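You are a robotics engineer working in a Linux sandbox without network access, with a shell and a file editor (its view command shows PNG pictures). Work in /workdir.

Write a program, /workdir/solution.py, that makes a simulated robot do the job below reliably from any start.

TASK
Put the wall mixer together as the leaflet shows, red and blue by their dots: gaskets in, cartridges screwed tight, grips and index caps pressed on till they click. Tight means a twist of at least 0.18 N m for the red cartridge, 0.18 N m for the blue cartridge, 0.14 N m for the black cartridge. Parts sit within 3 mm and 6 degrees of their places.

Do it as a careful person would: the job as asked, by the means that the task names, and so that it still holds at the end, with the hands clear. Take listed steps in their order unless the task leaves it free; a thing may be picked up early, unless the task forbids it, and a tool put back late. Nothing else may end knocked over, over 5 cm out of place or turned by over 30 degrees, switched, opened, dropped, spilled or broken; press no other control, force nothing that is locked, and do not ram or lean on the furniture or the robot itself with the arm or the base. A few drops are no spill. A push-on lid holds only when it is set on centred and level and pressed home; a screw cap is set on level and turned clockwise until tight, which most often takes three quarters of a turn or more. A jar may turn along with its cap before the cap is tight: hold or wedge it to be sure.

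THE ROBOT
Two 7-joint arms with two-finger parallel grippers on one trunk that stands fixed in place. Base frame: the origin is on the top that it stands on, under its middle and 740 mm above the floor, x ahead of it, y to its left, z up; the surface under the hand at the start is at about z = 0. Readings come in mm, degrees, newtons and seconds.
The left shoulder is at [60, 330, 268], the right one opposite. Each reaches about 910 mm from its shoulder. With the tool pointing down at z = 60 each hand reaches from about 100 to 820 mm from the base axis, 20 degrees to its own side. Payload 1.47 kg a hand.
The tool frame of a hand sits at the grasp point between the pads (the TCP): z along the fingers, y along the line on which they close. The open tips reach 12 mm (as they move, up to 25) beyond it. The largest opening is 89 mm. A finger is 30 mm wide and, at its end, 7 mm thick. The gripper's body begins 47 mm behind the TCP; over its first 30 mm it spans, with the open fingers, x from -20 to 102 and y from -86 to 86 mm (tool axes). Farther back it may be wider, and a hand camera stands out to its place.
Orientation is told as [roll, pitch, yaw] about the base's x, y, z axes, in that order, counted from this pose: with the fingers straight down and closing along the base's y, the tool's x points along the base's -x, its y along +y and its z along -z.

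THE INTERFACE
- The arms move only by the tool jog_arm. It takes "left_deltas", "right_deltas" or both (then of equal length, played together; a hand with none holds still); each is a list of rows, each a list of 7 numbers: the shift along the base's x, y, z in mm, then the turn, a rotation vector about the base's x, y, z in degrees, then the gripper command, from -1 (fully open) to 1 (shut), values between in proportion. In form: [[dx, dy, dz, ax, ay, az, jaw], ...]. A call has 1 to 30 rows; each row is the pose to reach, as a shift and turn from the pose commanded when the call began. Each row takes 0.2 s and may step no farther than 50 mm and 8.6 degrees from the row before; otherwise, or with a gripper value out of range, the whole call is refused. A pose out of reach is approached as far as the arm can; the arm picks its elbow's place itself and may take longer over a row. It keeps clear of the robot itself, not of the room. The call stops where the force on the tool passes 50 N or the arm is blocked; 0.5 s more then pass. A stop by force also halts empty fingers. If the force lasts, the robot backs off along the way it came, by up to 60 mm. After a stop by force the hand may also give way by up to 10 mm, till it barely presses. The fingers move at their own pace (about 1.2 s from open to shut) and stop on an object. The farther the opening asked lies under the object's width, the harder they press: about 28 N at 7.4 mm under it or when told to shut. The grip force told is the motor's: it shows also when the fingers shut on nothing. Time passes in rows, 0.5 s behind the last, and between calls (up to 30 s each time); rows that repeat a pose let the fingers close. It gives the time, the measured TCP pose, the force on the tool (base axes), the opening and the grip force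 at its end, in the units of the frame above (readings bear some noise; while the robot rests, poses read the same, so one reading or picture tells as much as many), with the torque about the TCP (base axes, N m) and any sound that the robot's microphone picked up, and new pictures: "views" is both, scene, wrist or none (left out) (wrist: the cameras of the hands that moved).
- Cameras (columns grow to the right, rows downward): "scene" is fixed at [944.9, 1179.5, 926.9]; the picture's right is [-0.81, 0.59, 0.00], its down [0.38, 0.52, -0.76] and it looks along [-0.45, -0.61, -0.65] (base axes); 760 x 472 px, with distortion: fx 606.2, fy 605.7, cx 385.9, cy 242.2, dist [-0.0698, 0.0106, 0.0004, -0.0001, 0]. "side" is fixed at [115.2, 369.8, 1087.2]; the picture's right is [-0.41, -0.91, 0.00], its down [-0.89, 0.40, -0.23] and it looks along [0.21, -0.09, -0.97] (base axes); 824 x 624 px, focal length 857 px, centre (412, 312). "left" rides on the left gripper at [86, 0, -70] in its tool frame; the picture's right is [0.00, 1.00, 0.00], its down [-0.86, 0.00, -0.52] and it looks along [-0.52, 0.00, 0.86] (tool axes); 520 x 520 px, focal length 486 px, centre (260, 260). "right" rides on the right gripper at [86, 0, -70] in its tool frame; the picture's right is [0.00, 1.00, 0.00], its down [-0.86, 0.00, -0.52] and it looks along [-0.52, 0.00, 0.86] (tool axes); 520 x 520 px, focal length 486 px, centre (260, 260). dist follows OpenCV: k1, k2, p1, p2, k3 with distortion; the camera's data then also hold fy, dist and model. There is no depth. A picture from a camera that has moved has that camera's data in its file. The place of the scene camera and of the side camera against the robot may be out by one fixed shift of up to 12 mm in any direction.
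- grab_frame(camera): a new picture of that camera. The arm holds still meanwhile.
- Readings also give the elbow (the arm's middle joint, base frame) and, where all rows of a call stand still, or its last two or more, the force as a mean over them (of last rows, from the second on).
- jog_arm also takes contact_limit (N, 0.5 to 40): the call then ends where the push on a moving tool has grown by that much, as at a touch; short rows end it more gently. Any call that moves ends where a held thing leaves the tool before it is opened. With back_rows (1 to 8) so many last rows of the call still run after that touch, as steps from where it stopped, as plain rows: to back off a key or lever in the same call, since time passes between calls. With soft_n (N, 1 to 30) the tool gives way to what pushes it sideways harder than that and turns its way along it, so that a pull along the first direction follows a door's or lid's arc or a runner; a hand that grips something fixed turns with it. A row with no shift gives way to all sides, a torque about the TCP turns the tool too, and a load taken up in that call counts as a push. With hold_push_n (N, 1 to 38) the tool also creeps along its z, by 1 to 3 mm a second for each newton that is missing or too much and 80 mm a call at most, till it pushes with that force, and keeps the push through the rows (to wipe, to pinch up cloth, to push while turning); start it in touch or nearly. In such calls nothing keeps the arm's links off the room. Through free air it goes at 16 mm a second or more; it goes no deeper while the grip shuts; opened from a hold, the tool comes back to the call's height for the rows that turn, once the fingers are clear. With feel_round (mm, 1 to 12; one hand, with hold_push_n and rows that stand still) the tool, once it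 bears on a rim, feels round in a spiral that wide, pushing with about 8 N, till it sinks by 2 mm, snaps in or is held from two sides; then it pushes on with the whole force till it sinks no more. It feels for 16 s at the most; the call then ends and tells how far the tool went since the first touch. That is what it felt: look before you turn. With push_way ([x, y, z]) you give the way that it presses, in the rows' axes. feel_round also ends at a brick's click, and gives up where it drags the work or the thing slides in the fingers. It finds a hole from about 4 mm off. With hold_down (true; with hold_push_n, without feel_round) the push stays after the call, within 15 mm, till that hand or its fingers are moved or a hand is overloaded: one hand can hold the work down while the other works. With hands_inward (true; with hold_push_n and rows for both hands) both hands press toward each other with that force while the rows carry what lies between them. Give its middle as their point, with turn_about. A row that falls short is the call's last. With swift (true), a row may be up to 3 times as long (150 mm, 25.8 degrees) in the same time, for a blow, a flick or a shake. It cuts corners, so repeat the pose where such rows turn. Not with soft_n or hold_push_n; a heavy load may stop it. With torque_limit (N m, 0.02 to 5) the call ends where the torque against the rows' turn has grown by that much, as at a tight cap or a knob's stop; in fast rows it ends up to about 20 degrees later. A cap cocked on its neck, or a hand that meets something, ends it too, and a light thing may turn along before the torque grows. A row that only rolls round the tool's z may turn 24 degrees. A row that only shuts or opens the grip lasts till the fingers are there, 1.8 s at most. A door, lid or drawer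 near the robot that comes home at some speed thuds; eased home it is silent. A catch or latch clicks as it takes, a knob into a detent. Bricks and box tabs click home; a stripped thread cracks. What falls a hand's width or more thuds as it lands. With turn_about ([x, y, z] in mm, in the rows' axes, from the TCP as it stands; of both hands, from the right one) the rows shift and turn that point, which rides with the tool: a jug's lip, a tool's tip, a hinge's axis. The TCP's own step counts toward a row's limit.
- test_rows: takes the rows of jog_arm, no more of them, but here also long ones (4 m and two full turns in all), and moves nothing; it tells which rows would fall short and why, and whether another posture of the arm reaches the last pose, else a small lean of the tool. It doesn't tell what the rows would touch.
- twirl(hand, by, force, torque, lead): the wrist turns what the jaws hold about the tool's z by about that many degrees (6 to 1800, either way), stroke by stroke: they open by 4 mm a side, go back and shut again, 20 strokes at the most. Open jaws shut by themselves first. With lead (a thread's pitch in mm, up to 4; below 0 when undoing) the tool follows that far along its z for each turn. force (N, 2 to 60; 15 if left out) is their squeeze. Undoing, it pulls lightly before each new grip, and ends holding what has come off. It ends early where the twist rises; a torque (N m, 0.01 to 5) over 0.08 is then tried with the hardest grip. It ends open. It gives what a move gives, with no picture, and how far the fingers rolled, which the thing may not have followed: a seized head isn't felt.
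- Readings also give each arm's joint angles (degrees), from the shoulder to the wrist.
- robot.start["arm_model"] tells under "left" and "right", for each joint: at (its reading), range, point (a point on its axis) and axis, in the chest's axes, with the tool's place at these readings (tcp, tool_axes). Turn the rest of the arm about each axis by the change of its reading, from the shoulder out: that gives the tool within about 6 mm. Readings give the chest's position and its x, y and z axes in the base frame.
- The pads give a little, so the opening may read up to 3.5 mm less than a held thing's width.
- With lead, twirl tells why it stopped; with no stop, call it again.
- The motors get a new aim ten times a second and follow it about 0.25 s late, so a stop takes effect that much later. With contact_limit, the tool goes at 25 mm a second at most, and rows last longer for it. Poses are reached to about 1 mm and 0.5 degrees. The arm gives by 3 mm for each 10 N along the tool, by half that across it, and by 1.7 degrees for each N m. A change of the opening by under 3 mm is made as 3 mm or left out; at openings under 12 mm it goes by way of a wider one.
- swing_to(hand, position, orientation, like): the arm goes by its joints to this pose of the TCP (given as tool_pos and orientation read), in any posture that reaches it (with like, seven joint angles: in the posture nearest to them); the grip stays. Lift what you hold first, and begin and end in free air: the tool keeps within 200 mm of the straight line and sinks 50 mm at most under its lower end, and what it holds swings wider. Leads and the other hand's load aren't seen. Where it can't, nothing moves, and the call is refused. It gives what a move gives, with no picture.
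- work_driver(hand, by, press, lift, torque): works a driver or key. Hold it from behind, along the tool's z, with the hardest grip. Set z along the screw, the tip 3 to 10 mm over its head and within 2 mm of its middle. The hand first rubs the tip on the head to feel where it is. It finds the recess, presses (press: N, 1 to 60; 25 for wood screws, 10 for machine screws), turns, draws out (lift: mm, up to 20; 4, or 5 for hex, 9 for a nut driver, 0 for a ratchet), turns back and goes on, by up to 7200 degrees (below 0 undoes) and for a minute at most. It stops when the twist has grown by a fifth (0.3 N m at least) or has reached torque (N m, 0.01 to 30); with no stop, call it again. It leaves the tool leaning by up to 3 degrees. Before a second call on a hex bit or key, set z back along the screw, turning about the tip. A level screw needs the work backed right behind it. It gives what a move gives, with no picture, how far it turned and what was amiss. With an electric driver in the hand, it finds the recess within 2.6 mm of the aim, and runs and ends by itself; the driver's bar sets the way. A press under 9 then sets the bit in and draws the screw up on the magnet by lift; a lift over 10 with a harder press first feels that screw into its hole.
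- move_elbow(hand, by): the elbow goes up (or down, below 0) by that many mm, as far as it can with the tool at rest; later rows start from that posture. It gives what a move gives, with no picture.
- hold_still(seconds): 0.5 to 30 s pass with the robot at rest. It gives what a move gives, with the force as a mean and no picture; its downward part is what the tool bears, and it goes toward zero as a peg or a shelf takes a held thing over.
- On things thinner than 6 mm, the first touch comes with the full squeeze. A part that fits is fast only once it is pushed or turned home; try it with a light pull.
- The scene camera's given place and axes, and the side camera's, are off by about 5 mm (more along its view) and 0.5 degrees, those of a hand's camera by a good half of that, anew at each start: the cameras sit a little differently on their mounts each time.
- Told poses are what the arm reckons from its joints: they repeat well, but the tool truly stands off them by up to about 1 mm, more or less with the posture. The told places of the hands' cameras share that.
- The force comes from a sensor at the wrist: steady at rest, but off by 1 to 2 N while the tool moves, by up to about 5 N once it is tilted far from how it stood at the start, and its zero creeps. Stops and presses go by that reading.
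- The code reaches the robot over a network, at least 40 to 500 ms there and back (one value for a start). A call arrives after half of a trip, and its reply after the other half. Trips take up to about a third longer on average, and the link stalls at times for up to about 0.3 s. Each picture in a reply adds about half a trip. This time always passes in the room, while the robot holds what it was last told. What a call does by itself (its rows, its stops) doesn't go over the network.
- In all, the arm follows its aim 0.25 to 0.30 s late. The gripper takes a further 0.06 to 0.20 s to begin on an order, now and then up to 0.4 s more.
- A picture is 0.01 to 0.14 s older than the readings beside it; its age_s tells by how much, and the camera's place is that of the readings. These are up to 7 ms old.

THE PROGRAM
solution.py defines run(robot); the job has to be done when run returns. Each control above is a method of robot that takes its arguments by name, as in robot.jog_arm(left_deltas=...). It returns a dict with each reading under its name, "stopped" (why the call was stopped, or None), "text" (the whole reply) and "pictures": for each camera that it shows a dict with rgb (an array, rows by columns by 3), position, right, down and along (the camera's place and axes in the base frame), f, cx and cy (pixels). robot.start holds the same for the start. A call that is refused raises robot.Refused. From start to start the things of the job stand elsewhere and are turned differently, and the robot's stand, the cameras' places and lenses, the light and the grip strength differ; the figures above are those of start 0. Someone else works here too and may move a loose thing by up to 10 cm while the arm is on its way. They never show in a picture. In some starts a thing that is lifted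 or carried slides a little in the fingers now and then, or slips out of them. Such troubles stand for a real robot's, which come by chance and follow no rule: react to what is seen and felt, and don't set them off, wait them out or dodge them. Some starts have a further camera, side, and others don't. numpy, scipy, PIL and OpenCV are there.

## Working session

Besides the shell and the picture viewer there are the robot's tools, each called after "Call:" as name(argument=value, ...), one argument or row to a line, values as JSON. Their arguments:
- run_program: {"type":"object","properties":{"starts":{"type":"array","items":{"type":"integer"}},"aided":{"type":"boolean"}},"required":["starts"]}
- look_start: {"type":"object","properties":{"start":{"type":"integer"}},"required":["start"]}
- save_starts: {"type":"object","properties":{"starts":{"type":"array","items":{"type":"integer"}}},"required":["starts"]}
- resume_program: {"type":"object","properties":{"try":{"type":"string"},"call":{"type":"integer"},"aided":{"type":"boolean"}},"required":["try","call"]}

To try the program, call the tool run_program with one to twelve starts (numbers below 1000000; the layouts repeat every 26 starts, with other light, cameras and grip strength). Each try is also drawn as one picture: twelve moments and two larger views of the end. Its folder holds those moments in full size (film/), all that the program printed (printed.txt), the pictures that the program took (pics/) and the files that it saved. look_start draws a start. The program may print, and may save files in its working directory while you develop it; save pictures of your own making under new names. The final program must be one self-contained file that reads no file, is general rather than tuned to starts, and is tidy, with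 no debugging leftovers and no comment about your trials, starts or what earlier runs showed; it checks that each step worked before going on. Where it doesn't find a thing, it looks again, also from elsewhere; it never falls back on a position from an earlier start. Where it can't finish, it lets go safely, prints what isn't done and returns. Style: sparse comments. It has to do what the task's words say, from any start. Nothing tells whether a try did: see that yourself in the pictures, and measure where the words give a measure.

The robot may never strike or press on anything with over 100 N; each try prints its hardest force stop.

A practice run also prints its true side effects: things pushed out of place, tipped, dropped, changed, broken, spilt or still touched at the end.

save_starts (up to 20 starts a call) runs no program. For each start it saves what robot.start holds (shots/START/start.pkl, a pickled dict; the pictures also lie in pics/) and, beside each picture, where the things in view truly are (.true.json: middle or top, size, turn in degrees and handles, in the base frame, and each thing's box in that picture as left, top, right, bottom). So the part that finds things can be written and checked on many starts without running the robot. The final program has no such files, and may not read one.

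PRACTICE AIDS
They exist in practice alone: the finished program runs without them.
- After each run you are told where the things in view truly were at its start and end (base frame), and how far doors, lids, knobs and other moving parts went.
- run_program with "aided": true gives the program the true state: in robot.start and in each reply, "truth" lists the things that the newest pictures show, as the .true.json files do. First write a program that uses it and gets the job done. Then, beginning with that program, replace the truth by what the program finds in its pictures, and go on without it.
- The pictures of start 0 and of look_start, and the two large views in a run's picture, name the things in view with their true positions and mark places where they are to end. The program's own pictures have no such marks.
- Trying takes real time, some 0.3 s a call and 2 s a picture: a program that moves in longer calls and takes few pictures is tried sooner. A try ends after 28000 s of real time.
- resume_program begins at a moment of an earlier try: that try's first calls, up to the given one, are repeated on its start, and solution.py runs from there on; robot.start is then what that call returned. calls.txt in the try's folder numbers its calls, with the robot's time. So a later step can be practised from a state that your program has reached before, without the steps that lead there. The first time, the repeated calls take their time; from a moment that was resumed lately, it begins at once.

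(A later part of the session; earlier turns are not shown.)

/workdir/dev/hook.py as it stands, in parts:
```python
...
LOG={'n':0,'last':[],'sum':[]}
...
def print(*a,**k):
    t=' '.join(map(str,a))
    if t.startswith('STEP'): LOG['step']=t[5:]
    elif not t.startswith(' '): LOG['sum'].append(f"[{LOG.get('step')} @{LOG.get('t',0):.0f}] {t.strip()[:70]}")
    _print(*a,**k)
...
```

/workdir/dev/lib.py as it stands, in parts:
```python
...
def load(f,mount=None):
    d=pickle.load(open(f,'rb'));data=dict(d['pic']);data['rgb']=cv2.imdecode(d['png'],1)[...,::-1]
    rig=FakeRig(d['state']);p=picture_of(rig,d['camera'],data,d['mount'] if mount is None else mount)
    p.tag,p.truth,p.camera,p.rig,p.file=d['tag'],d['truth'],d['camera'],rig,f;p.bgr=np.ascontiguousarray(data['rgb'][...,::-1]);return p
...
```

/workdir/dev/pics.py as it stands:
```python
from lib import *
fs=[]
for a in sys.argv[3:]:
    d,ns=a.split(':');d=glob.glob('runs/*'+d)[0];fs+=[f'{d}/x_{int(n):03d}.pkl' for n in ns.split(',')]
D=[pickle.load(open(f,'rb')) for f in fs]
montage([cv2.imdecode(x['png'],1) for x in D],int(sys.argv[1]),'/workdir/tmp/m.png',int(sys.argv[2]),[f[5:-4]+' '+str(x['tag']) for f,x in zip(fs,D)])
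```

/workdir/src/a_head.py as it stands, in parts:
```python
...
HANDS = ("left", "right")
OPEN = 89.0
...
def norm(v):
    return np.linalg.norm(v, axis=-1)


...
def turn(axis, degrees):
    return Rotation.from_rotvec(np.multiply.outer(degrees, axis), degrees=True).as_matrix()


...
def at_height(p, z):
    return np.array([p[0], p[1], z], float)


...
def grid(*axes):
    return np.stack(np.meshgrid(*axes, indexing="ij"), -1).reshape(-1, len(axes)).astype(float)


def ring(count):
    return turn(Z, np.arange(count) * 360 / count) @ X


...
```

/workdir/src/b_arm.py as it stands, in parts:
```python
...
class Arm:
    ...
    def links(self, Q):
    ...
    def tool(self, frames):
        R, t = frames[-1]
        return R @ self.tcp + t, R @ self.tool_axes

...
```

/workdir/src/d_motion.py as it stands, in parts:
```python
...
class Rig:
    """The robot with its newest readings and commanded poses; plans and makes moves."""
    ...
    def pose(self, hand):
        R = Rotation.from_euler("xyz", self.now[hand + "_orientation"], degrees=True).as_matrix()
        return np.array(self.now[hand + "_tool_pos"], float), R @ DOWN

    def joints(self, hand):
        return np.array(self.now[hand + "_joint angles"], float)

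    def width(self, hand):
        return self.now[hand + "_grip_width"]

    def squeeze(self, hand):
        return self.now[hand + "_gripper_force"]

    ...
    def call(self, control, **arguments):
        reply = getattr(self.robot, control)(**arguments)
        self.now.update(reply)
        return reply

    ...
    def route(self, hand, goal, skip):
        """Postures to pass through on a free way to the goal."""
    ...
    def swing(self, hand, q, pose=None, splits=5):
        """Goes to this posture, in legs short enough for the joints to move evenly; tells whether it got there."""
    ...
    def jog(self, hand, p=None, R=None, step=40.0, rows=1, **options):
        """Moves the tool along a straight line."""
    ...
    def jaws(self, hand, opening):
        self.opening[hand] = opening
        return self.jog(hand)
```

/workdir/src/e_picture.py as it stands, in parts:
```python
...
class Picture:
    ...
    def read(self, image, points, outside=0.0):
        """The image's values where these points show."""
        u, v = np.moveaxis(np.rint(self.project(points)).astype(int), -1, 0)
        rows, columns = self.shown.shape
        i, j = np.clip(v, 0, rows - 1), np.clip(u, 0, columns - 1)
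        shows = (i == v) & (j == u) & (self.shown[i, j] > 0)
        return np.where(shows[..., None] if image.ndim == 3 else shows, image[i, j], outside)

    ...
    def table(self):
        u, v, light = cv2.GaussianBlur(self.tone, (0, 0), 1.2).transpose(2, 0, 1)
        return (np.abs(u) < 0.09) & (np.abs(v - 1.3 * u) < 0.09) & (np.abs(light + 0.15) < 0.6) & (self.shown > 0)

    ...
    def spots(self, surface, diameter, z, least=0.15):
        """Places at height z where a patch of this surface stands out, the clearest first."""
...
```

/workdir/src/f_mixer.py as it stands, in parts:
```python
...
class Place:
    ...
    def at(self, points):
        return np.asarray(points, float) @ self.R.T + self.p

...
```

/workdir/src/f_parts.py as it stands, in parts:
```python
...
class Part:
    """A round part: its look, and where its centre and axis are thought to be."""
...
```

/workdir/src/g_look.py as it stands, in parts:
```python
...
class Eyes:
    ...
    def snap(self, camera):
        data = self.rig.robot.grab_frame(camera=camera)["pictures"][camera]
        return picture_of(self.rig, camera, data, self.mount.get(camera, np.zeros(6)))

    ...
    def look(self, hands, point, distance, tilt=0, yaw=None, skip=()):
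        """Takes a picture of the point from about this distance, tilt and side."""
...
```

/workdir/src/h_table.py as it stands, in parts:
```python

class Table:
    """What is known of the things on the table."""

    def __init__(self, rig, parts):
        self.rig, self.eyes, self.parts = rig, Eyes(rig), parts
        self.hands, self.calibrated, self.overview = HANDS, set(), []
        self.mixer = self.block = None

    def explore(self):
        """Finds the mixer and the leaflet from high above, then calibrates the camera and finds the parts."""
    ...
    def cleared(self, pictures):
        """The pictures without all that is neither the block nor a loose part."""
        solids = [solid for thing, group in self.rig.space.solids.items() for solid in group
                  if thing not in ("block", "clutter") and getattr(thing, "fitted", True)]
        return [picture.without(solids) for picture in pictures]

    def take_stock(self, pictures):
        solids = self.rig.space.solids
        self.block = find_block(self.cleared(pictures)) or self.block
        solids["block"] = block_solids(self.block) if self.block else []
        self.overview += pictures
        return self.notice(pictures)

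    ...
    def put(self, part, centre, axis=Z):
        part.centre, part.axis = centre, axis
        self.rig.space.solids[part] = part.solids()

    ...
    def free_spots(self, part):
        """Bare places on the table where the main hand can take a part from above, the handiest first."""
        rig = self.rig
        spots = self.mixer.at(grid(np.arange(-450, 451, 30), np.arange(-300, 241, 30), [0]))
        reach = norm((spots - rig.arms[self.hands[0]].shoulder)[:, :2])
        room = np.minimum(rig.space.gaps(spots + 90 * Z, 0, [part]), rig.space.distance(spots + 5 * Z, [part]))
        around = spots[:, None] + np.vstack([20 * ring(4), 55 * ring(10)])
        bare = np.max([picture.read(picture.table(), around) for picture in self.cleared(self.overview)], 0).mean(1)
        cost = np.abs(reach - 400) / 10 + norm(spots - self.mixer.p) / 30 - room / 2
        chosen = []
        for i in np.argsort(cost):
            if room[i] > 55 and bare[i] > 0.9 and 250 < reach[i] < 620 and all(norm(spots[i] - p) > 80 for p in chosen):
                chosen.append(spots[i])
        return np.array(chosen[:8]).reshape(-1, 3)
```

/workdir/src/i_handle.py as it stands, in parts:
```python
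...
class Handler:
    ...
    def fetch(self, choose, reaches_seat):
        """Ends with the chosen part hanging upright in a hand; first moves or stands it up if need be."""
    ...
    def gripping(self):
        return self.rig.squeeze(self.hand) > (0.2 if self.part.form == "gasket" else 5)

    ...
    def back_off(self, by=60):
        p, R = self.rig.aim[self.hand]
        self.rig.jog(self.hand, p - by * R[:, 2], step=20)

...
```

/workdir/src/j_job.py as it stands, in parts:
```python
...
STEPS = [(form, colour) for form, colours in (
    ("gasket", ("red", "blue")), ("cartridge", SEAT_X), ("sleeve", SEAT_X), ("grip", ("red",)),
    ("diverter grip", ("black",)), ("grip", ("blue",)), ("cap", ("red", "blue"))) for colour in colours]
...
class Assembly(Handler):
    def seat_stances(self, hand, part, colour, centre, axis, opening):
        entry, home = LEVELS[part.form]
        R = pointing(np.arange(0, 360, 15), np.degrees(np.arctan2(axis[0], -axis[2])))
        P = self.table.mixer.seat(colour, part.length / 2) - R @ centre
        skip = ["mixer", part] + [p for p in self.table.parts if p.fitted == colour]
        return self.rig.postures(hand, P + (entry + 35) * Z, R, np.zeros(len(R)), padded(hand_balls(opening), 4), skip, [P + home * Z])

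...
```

```bash
cd /workdir && cat > dev/gask.py <<'E'
import sys,re
for d in sys.argv[1:]:
    L=open(d+'/printed.txt').read().split('STEP cartridge')[0].split('STEP ')[1:]
    for blk in L:
        ls=blk.split('\n');out=[d[-2:],ls[0]]
        for l in ls[1:]:
            m=re.search(r'(jog_a|swing) . \[.*?, ([-\d.]+)\] .* w ([\d.]+) ([\d.]+)',l)
            if m and float(m[3])<34: out.append(f'{m[1][0]}{float(m[2]):.0f}:{m[3]}/{m[4]}')
            m=re.search(r'check_hold true (.*) off (.*)',l)
            if m: out.append(re.sub(' +',' ',m[2]))
            if 'HOLD' in l: out.append('H'+l.split()[2])
            if 'FOOT' in l: out.append(l.strip())
            if 'FAILED' in l: out.append('FAILED');break
        print(*out)
E
./py dev/gask.py runs/026_start*
```

```text
t1 gasket red 0 j41:31.2/0.1 j40:31.2/0.0 j40:31.2/0.1 j40:31.2/0.1 j40:31.2/0.1 j40:31.2/2.0 j40:31.2/0.3 j40:31.2/2.0 j40:31.2/0.4 j56:31.2/0.5 j100:31.2/0.6 [-0.7 0.8 0.5] tilt 0 H0.99 s156:31.2/0.3 [0.2 0.4 0.2] tilt 0 H0.98 j127:31.2/0.1 j122:31.2/0.2 FOOT 99.5
t1 gasket blue 0 j41:32.0/1.8 j41:32.0/0.0 j41:32.0/0.0 j41:32.0/0.1 j41:32.0/2.5 j41:32.0/0.4 j57:32.0/0.0 j101:32.0/0.5 [ 0.5 1.2 -0.1] tilt 0 H0.97 s190:32.0/0.5 s156:32.0/0.8 [-0. 0.2 -0.2] tilt 0 H0.97 j127:32.0/0.6 j121:32.0/0.4 FOOT 98.5
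t2 gasket red 0 j41:31.2/0.4 j56:31.2/0.4 j101:31.2/0.2 [-0.7 -0.3 -0. ] tilt 0 H1.00 FAILED
t2 gasket red 1 j41:31.2/0.0 j41:31.2/0.0 j41:31.2/0.2 j40:31.2/0.0 j40:31.2/0.2 j40:31.2/1.9 j40:31.2/0.1 j40:31.2/0.1 j40:31.2/2.6 j40:31.2/0.4 j56:31.2/0.1 j101:31.2/1.4 [-0.7 -0.2 -0.2] tilt 0 H0.98 s156:31.2/0.1 [ 0.1 -0.3 -0.3] tilt 0 H0.99 FAILED
t2 gasket red 2 j40:32.0/0.0 j40:31.7/0.2 j40:31.2/0.2 j40:31.2/0.0 j40:31.2/2.7 j40:31.2/0.6 j57:31.2/0.4 j101:31.2/0.1 [ 0.4 -0.3 0.4] tilt 0 H0.99 FAILED
t2 gasket blue 0
t3 gasket red 0 j40:31.3/0.0 j40:31.3/0.1 j41:31.3/0.0 j41:31.3/0.1 j41:31.3/0.0 j41:31.3/2.1 j41:31.3/0.6 j57:31.3/0.6 j102:31.3/0.1 [-0.7 1. 0.8] tilt 0 H0.98 FAILED
t3 gasket red 1 j40:31.6/1.3 j57:31.6/1.0 j100:31.6/0.9 [ 1.5 -0.3 0.2] tilt 0 H0.98 s217:31.6/1.1 s156:31.6/0.7 [-1.2 0.6 0.8] tilt 0 H0.95 j127:31.6/1.1 j120:31.6/1.5 FOOT 98.3
t3 gasket blue 0 j40:31.6/0.1 j41:31.6/0.5 j57:31.6/0.3 j101:31.6/0.0 [-1.4 0.8 0. ] tilt 0 H0.99 FAILED
t3 gasket blue 1 j41:31.6/0.0 j41:31.6/0.0 j41:31.6/0.0 j40:31.3/2.0 j40:31.3/0.6 j57:31.3/0.1 j101:31.3/0.0 [-1.2 0.6 -0.4] tilt 0 H0.98 FAILED
t3 gasket blue 2 j40:31.3/0.2 j41:31.3/0.0 j41:31.3/0.0 j41:31.3/0.2 j41:31.3/0.0 j41:31.3/2.3 j41:31.3/0.0 j41:31.3/2.5 j40:31.3/0.2 j40:31.3/2.4 j40:31.3/0.4 j57:31.3/0.1 j101:31.3/0.4 [-1.3 0.7 0.2] tilt 0 H0.98 s191:31.3/0.1 s157:31.3/0.4 [-0.5 -0.6 0.3] tilt 0 H0.98 j128:31.3/0.2 j120:31.6/0.7 FOOT 97.4
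t4 gasket red 0 j40:32.0/0.1 j40:31.6/0.8 j56:31.6/1.6 j100:31.6/1.5 [ 0.2 -0.1 0.1] tilt 0 H0.99 s156:31.6/1.4 [ 0.4 -0.3 -0.1] tilt 0 H0.98 j126:31.6/0.9 j121:31.6/0.8 FOOT 98.5
t4 gasket blue 0 j40:31.6/0.2 j40:31.6/0.1 j40:31.6/0.1 j40:31.6/0.0 j40:31.6/2.5 j40:31.6/0.4 j57:31.6/0.4 j100:31.6/0.1 [ 0.4 -0.6 0.1] tilt 0 H0.99 FAILED
t4 gasket blue 1 j41:31.6/0.0 j41:31.6/0.0 j41:31.6/0.0 j41:31.6/0.1 j41:31.2/1.6 j41:31.2/0.4 j56:31.2/0.1 j100:31.2/0.1 [ 0.7 -0.5 -0.2] tilt 0 H0.98 FAILED
t4 gasket blue 2 j40:31.2/0.0 j40:31.2/0.1 j41:31.2/0.1 j41:31.2/0.0 j41:31.2/0.0 j41:31.2/2.7 j41:31.2/0.7 j57:31.2/0.0 j101:31.2/0.3 [-0.2 -0.4 0.3] tilt 0 H0.98 s191:31.2/0.1 s156:31.2/0.2 [ 0.2 0.2 -0.3] tilt 0 H0.99 FAILED
t5 gasket red 0 j40:31.7/0.6 j57:31.9/0.7 j100:31.7/0.7 [0.5 0.5 1. ] tilt 0 H0.99 s156:31.7/1.5 [1.1 0.2 1.1] tilt 0 H0.98 j127:31.7/1.1 j121:31.7/1.0 FOOT 98.5
t5 gasket blue 0 j41:31.7/0.5 j57:31.7/0.2 j101:31.7/0.5 [ 1. 0.2 -0.1] tilt 0 H0.98 s191:31.7/0.3 s157:31.7/0.3 [-0.6 -0.5 0.1] tilt 0 H0.71 j128:31.7/0.1 j120:31.9/0.1 FOOT 97.3
t6 gasket red 0 j40:31.7/0.1 j40:31.7/0.1 j40:31.2/0.7 j56:31.2/1.0 j101:31.2/0.8 [-0.2 0.4 0.9] tilt 0 H0.99 s218:31.2/1.4 s156:31.2/1.3 [ 0.3 -0.7 1.6] tilt 0 H0.98 j128:31.2/0.6 j121:31.2/0.6 FOOT 98.3
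t6 gasket blue 0 j40:31.2/0.5 j56:31.2/0.2 j101:31.2/0.3 [-0.2 -0.7 0.7] tilt 0 H0.97 s190:31.2/0.1 s156:31.2/0.1 [-0.8 -0.2 -0.3] tilt 0 H0.98 FAILED
t7 gasket red 0 j41:32.0/0.9 j57:32.0/0.4 j100:32.0/0.6 [-0.8 0.5 -0.1] tilt 3 H0.98 s156:32.0/1.0 [-1.5 0.3 -0.1] tilt 3 H0.97 j127:32.0/0.8 j121:32.0/1.1 FOOT 98.0
t7 gasket blue 0 j40:31.7/0.0 j40:31.7/0.1 j40:31.3/1.2 j57:31.3/0.7 j101:31.3/1.2 [-0.1 0.2 -0.1] tilt 0 H0.99 s156:31.3/1.1 [-0.6 0.1 0.2] tilt 0 H0.91 j127:31.3/0.7 j120:31.3/1.2 FOOT 98.2
t8 gasket red 0 j41:32.0/1.9 j41:32.0/0.1 j41:32.0/0.4 j57:32.0/0.1 j101:32.0/0.1 [ 0.6 0.3 -1.1] tilt 0 H0.99 FAILED
t8 gasket red 1 j41:32.0/0.1 j41:32.0/2.1 j41:32.0/0.5 j57:32.0/0.3 j101:32.0/0.8 [ 1. 0.4 -0.2] tilt 0 H0.98 s156:32.0/0.7 [ 0.4 0.7 -0.5] tilt 0 H1.00 j128:32.0/0.1 j120:32.0/0.5 FOOT 97.4
t8 gasket blue 0 j40:32.0/0.1 j40:32.0/0.0 j40:31.2/0.8 j57:31.2/1.2 j101:31.2/0.9 [ 0.8 1. -0.5] tilt 0 H0.99 s156:31.2/1.4 [-0.1 0.2 -0.1] tilt 0 H0.98 j127:31.2/1.0 j120:31.2/0.3 FOOT 98.2
```

```bash
cd /workdir && for s in 1 2 5; do echo == $s; awk '/STEP cartridge black 0/{f=1} /STEP cartridge black 1/{f=0} f' runs/026_start$s/printed.txt | grep "seen\|pic" | head -9 | sed 's/np.float64//g' | cut -c1-250; done; echo == 8;  awk '/STEP grip red 0/{f=1} /STEP grip red 1/{f=0} f' runs/026_start8/printed.txt | cut -c1-280
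```

```text
== 1
   pic 24 fetch 
   seen [('blue cap', [374, -19, 5], 1.0), ('black cartridge', [342, -84, 14], 14.5, -0.12)]
   pic 25 fetch 
   seen [('blue cap', [374, -19, 5], 0.7), ('blue cartridge', [446, -156, 14], 3.1, -0.2), ('black cartridge', [353, -92, 14], 12.9, -0.21)]
   pic 26 fetch 
   seen [('blue cap', [374, -19, 5], 0.7)]
   pic 27 seek 
   seen [('red cap', [131, -5, 5], 1.0), ('blue cartridge', [448, -156, 14], 2.3, -0.18), ('red cartridge', [289, -193, 14], 1.8, -0.06), ('blue cap', [375, -19, 5], 0.3), ('black cartridge', [354, -93, 14], 'new', -0.17)]
   pic 28 fetch 
== 2
   pic 56 fetch 
   seen [('black cartridge', [576, -425, 14], 14.9, -0.17)]
   pic 57 fetch 
   seen [('black cartridge', [591, -427, 14], 14.6, -0.19)]
   pic 58 fetch 
   seen [('black cartridge', [577, -425, 15], 13.8, -0.02)]
   pic 59 fetch 
   seen [('black cartridge', [591, -427, 14], 14.4, -0.19)]
   pic 60 fetch 
== 5
   pic 25 sweep 
   pic 26 sweep 
   pic 27 sweep 
   pic 28 sweep 
   pic 29 sweep 
   pic 30 sweep 
   pic 31 sweep 
   pic 32 sweep 
   seen [('sleeve', [205, 319, 16], 1.4), ('blue cap', [768, 456, 5], 1.5), ('red cap', [638, 460, 5], 2.6), ('blue cartridge', [601, 533, 14], 1.7, -0.08), ('grip', [200, -87, 15], 0.2, (47.0)), ('black diverter grip', [109, 44, 14], 0.8), ('sleeve'
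== 8
STEP grip red 0
   #264 687 swing l [527.6, 205.3, 311.0] [47, 41, -150] q [45, -25, -21, 145, 84, -2, -52]  dq 2 F [0.2, 0.6, -0.2] w 54.9 0.0  
   #265 689 swing l [226.6, 253.9, 191.0] [0, -10, -165] q [77, -26, -46, 143, 168, -63, -124]  dq 1 F [0.4, 0.6, -0.5] w 54.9 0.2  
   #266 691 swing l [173.2, 277.9, 100.4] [0, -10, -165] q [71, -25, -46, 160, 165, -46, -124]  dq 2 F [0.1, 0.5, 0.0] w 54.9 0.0  
   #267 692 jog_a l [173.3, 277.8, 100.3] [0, -10, -165] F [0.2, 0.3, 0.0] w 58.0 0.0  
   pic 61 fetch 
   seen [('grip', [157, 274, 15], 0.9, np.float64(32.8))]
   #269 693 jog_a l [167.6, 277.0, 73.1] [0, -10, -165] F [0.4, 0.2, 0.0] w 58.0 0.0  ["left hand out of reach, approached as far as the arm can: row 1 (row 1: the arm would meet the robot's body; short by 4.0 mm and 0.0 degrees)"]
   #270 694 jog_a l [167.5, 277.0, 73.1] [0, -10, -165] F [0.3, 0.4, -0.2] w 58.0 0.1 {'contact_limit': 5} ["left hand out of reach, approached as far as the arm can: row 1 (row 1: the arm would meet the robot's body; short by 4.0 mm and 0.0 degrees)"]
FAILED the fingers met something on the way to the grip
   #271 695 jog_a l [167.5, 277.1, 73.1] [0, -10, -165] F [0.4, 0.1, 0.1] w 68.0 0.1  
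   #272 696 jog_a l [174.0, 279.0, 113.3] [0, -10, -165] F [0.0, 0.5, -0.6] w 68.0 0.1  
```

```bash
cd /workdir && ./py dev/pics.py 4 380 026_start1:24,25,26,27 026_start2:56,57 026_start8:61 026_start5:108
```

```text
(no output)
```

View /workdir/tmp/m.png

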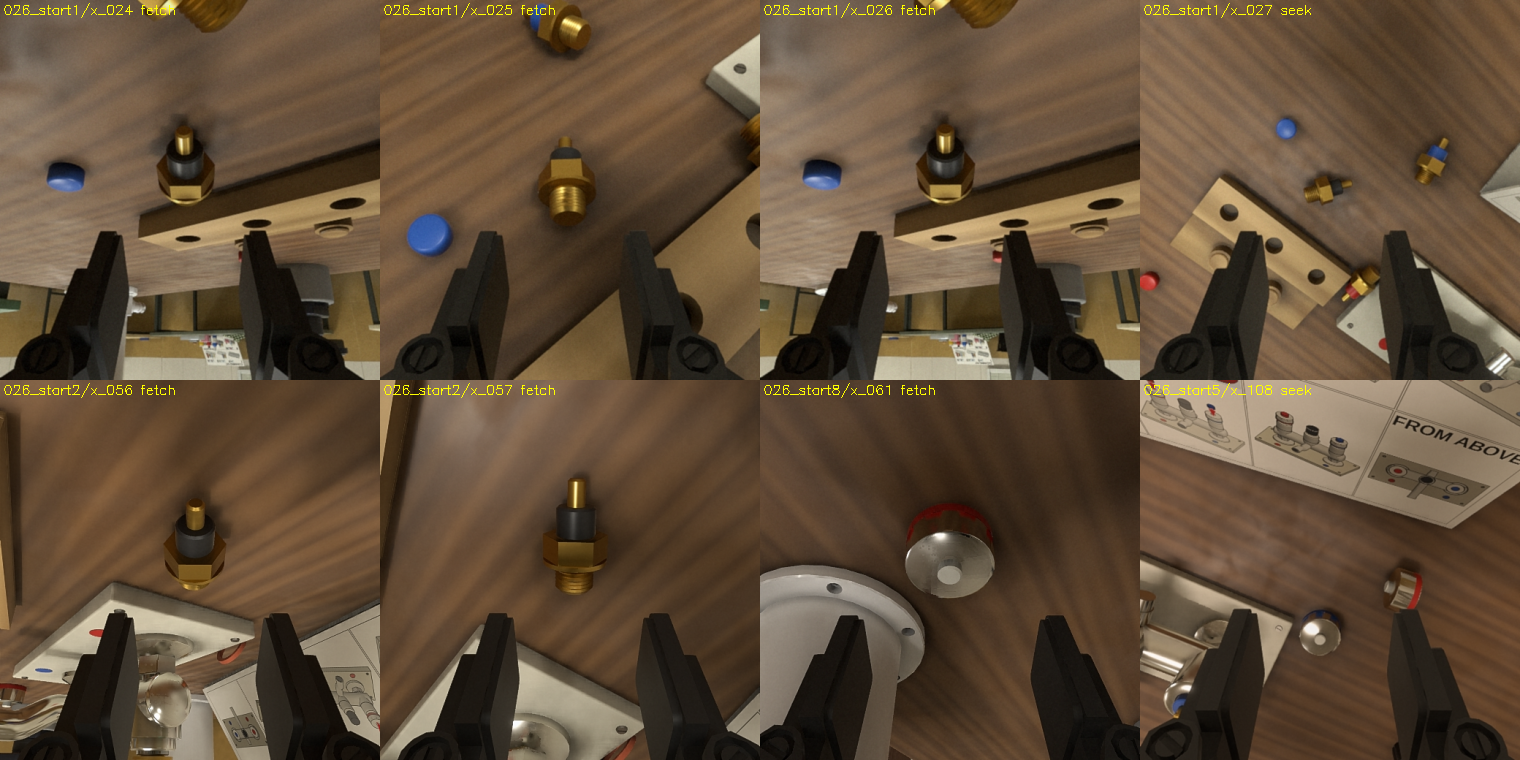

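```bash
cd /workdir && cat > dev/holds.py <<'E'
import sys,re,numpy as np,collections
np.set_printoptions(precision=2,suppress=True,linewidth=170)
A=collections.defaultdict(list);S=collections.defaultdict(list);F=collections.defaultdict(list)
vec=lambda s:[np.array(x.split(),float) for x in re.findall(r'\[([-\d. e+]+)\]',s)]
for d in sys.argv[1:]:
    L=open(d+'/printed.txt').read().split('\n');step=''
    for i,l in enumerate(L):
        if l.startswith('STEP'): step=l[5:]
        if 'HOLD' in l and 'true' in L[i-1]:
            t=vec(L[i-1])[0];v=vec(l);row=np.r_[float(l.split()[2]),t,v[-1]-t,float(l.split()[-1])]
            if abs(t).max()>2.2 or abs(v[-1]).max()>2.5 or row[0]<.4 or (abs(row[-1])>5): print(d[-3:],step,L[i-1].split()[1],row,'tilt',L[i-1].split()[-1])
            else: A[step.split()[0]].append(row)
        if 'FOOT' in l: F[step.split()[0]].append(l.split()[1])
for k,a in A.items(): a=np.array(a);print(k,len(a),'mean',a.mean(0),'sd',a.std(0),'min',a[:,0].min())
for k,a in F.items(): print(k,*a)
E
./py dev/holds.py runs/026_start*; grep -h -c "heard: snap" runs/026_start[367]/printed.txt; grep -h twirl runs/026_start[37]/printed.txt | sed 's/.*F \[/F [/' | cut -c1-250
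```

```text
rt2 sleeve black 0 117 [ 0.89 -0.6   0.1   0.1  -4.38 -0.83  3.56 -2.6 ] tilt 0
rt3 cartridge red 0 36 [ 0.65 -1.1  -0.1   3.    0.83 -0.08  0.53 -9.8 ] tilt 100
rt3 cap red 0 78 [ 0.86 -1.5   0.5   0.5   0.02 -0.45  1.84 -6.1 ] tilt 0
rt3 cap blue 0 82 [ 0.95 -0.3  -0.   -0.7  -0.27  0.21  1.54 -5.1 ] tilt 0
rt6 cap red 0 95 [ 0.95  0.6   0.8  -0.4  -2.85 -0.11  2.68 -9.4 ] tilt 0
rt7 cap red 0 79 [ 0.45 -0.1   0.3   0.4  -3.23  0.9   3.9  -6.5 ] tilt 0
gasket 38 mean [ 0.97 -0.08  0.14  0.12 -0.04 -0.25  0.2  -1.2 ] sd [0.05 0.75 0.51 0.51 0.68 0.5  0.42 0.19] min 0.71
cartridge 61 mean [ 0.8  -0.15  0.09  0.25 -0.59 -0.24  0.9   0.36] sd [0.1  0.61 0.55 0.49 0.79 0.59 0.54 0.81] min 0.5
sleeve 44 mean [ 0.71  0.13  0.17 -0.03 -0.23 -0.18  0.22  0.16] sd [0.13 0.53 0.56 0.31 0.99 0.57 0.68 0.62] min 0.43
grip 23 mean [ 0.74  0.14 -0.01  0.03  0.9  -0.06 -1.62  0.92] sd [0.08 0.92 0.38 0.34 0.87 0.43 0.3  0.35] min 0.48
diverter 12 mean [ 0.85  0.17 -0.06  0.1  -0.15 -0.1  -0.38  0.06] sd [0.09 0.73 0.5  0.24 0.73 0.46 0.29 0.64] min 0.71
cap 20 mean [ 0.89  0.66  0.11 -0.18 -0.92 -0.15  0.42 -0.47] sd [0.09 0.7  0.53 0.74 0.58 0.6  0.77 1.6 ] min 0.64
gasket 99.5 98.5 98.3 97.4 98.5 98.5 97.3 98.3 98.0 98.2 97.4 98.2
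cartridge 97.1 91.7 96.2 89.4 91.3 91.7 90.4 91.7 91.7 90.3 91.7 91.4 91.4 90.8 96.2 91.0 91.4 90.9 96.9 91.4 91.6 90.5 91.7
diverter 122.5 97.6 122.2 118.6 126.9 126.6 122.0 118.1 126.9 126.9 126.8 125.3 126.9 127.0
grip 140.6 131.1 127.7 127.8 136.1 127.2 128.2 128.1 127.8 127.7 135.6 127.5 127.6 127.6 127.3 127.7 127.7 127.5 127.8 135.9 127.5 127.8 127.7
cap 148.1 99.1 154.8 150.4 151.8 149.9 151.7 151.5 151.8 152.1 154.4 152.1 148.3 118.1 154.3 149.5 151.6 151.5 154.7 151.3 151.9 150.6 155.2 151.4 147.5 130.9 153.2 153.7
sleeve 88.1 87.9 87.8 88.0 87.8 87.5 87.9 88.0 88.0 88.2 87.9 87.8 88.1 88.3 87.9 96.1 87.0 87.8 95.6 85.5 88.2 88.2 87.7
5
5
5
F [-0.1, 0.1, -0.5] w 39.1 0.0 {'by': 1800, 'force': 15, 'torque': 0.35, 'lead': 1.8} ['head pan, tilt: [-29.4, 61.2]', 'fingers rolled: 1063.0', 'strokes: 8', 'stopped: the twist at the wrist rose to the torque asked for']
F [0.1, 0.4, -0.2] w 44.7 0.0 {'by': 1800, 'force': 15, 'torque': 0.35, 'lead': 1.8} ['head pan, tilt: [-29.4, 61.2]', 'fingers rolled: 1086.0', 'strokes: 8', 'stopped: the twist at the wrist rose to the torque asked for']
F [0.0, -0.2, -0.4] w 43.2 0.0 {'by': 1800, 'force': 15, 'torque': 0.35, 'lead': 1.8} ['head pan, tilt: [-29.4, 61.2]', 'fingers rolled: 1048.0', 'strokes: 8', 'stopped: the twist at the wrist rose to the torque asked for']
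F [0.0, -0.1, 0.3] w 44.6 0.1 {'by': 1800, 'force': 15, 'torque': 0.35, 'lead': 1.8} ['fingers rolled: 910.0', 'strokes: 6']
F [0.4, -0.3, 0.1] w 45.4 0.1 {'by': 1800, 'force': 15, 'torque': 0.35, 'lead': 1.8} ['fingers rolled: 147.0', 'strokes: 3', 'stopped: the twist at the wrist rose to the torque asked for']
F [0.3, -0.1, 0.0] w 39.2 0.2 {'by': 1800, 'force': 15, 'torque': 0.35, 'lead': 1.8} ['fingers rolled: 960.0', 'strokes: 6']
F [0.5, -0.5, 0.2] w 39.2 0.0 {'by': 1800, 'force': 15, 'torque': 0.35, 'lead': 1.8} ['fingers rolled: 118.0', 'strokes: 3', 'stopped: the twist at the wrist rose to the torque asked for']
F [0.4, -0.3, 0.1] w 39.2 0.1 {'by': 1800, 'force': 15, 'torque': 0.35, 'lead': 1.8} ['fingers rolled: 1060.0', 'strokes: 7']
F [0.5, -0.1, 0.2] w 39.2 0.1 {'by': 1800, 'force': 15, 'torque': 0.35, 'lead': 1.8} ['fingers rolled: 20.0', 'strokes: 2', 'stopped: the twist at the wrist rose to the torque asked for']
```

```bash
cd /workdir && cat > dev/ed.py <<'E'
def sub(f,a,b):
    f='/workdir/'+f;s=open(f).read(); assert s.count(a)==1,(f,a,s.count(a)); open(f,'w').write(s.replace(a,b))
def cut(f,a,b,new):
    """replaces from the start of a up to the start of b (None: to the end)"""
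    f='/workdir/'+f;s=open(f).read(); assert s.count(a)==1,(f,a,s.count(a)); i=s.index(a); j=len(s) if b is None else s.index(b,i+1); open(f,'w').write(s[:i]+new+s[j:])
E
cat py; PYTHONPATH=dev python3 - <<'E'
from ed import *
sub('src/h_table.py','''        self.hands, self.calibrated, self.overview = HANDS, set(), []
''','''        self.hands, self.calibrated, self.bare = HANDS, set(), 0
''')
sub('src/h_table.py','''        self.overview += pictures
''','''        around = self.mixer.at(SPOTS)[:, None] + np.vstack([20 * ring(4), 55 * ring(10)])
        for picture in self.cleared(pictures):
            self.bare = np.maximum(self.bare, picture.read(picture.table(), around))
''')
sub('src/h_table.py','''        around = spots[:, None] + np.vstack([20 * ring(4), 55 * ring(10)])
        bare = np.max([picture.read(picture.table(), around) for picture in self.cleared(self.overview)], 0).mean(1)
''','''        bare = self.bare.mean(1)
''')
sub('src/h_table.py','self.mixer.at(grid(np.arange(-450, 451, 30), np.arange(-300, 241, 30), [0]))','self.mixer.at(SPOTS)')
sub('src/h_table.py','\nclass Table:','SPOTS = grid(np.arange(-450, 451, 30), np.arange(-300, 241, 30), [0])\n\n\nclass Table:')
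sub('src/i_handle.py','return self.rig.squeeze(self.hand) > (0.2 if self.part.form == "gasket" else 5)','return self.part.form == "gasket" or self.rig.squeeze(self.hand) > 5')
E
cat > dev/e16.py <<'E'


def run(robot):
    parts = [Part(form, colour if form in ("cartridge", "diverter grip", "cap") else "") for form, colour in STEPS]
    rig=Rig(robot);table = Table(rig, parts);table.explore();A=Assembly(table)
    rng=np.random.default_rng(int(abs(table.mixer.p[0])*100))
    jobs=list(zip(parts,STEPS))
    for i in [0]+[j for j in (2,3,4) if parts[j].axis[2]>.9][:1]+list(rng.permutation(range(5,13))):
        part,(form,colour)=jobs[i];print('STEP',form,colour,0)
        try:
            A.fetch(lambda:part,lambda h:h==table.hands[0]);h=A.hand;arm=rig.arms[h]
            for st in itertools.islice(A.seat_stances(h,part,colour,A.centre,A.axis,rig.width(h)+14),6):
                way=rig.route(h,st.q,())
                if way: break
            for q in way[:-1]: rig.swing(h,q)
            Q=np.linspace(rig.joints(h),way[-1],100);P,R=arm.tool(arm.links(Q));s=np.r_[0,np.cumsum(norm(np.diff(P,axis=0)))]
            s0=rng.uniform(0,max(s[-1]-60,1));k=np.searchsorted(s,s0);rig.swing(h,Q[k]);jaw=1-2*rig.opening[h]/OPEN;rig.opening[h]=rig.width(h)+6
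            rows=[(P[min(99,np.searchsorted(s,s0+25*(j+1)))]-P[k]).tolist()+[0,0,0,jaw if j<1 else 1-2*rig.opening[h]/OPEN] for j in range(3)]
            rig.call('jog_arm',**{h+'_deltas':rows});rig.aim[h]=rig.pose(h);print('   DROP at %.0f of %.0f'%(s0+40,s[-1]))
        except (Failed,Lost) as e:
            print('FAILED',e)
            if not A.part: A.back_off(60);continue
        h=A.hand;rig.load[h],A.part=np.zeros((0,4)),None;part.fitted='x';old=part.centre;here=at_height(rig.pose(h)[0],10)
        rig.jog(h,rig.aim[h][0]+40*Z);rig.jaws(h,60)
        def find():
            key={'grip':'banded','diverter grip':'diverter'}.get(form,form)
            known=[p.centre for p in parts if p is not part and p.form==form and p.centre is not None]+[old]
            return [t for t in LOG['last'] if key in t['name'] and 'block' not in t['name'] and min(norm(k-t['centre']) for k in known)>8]
        rig.space.floor=50
        table.eyes.look([h],here,450,31);t=find()
        if not t: table.eyes.snap('scene');t=find()
        if t:
            t=t[0];c=np.array(t['centre']);table.put(part,c,turn(Z,t['yaw'])@turn(Y,t['tilt'])@Z)
            print(f"{((c-table.mixer.p)@table.mixer.R).round().astype(int).tolist()} t{t['tilt']} d{norm((c-here)[:2]):.0f}")
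            here=c
        else: print('no truth',len(LOG['last']))
        y=rng.uniform(0,360)
        for yaw in (y,y+120): table.eyes.look(table.hands[:1],here,210 if t else 330,5,yaw,[part,'block'])
        rig.space.floor=0
E
sed -i "s/\[:900\])/[:1100])/; s/f\"\[{LOG.get('step')} @{LOG.get('t',0):.0f}\] /f\"[{LOG.get('step')} #{LOG.get('calls',0)}] /" dev/hook.py
./build dev/e16.py dev/hook.py
```

```text
#!/bin/bash
cd /workdir; PYTHONPATH=/workdir/dev:/workdir:$PYTHONPATH exec python3 "$@"
1509 solution.py
```

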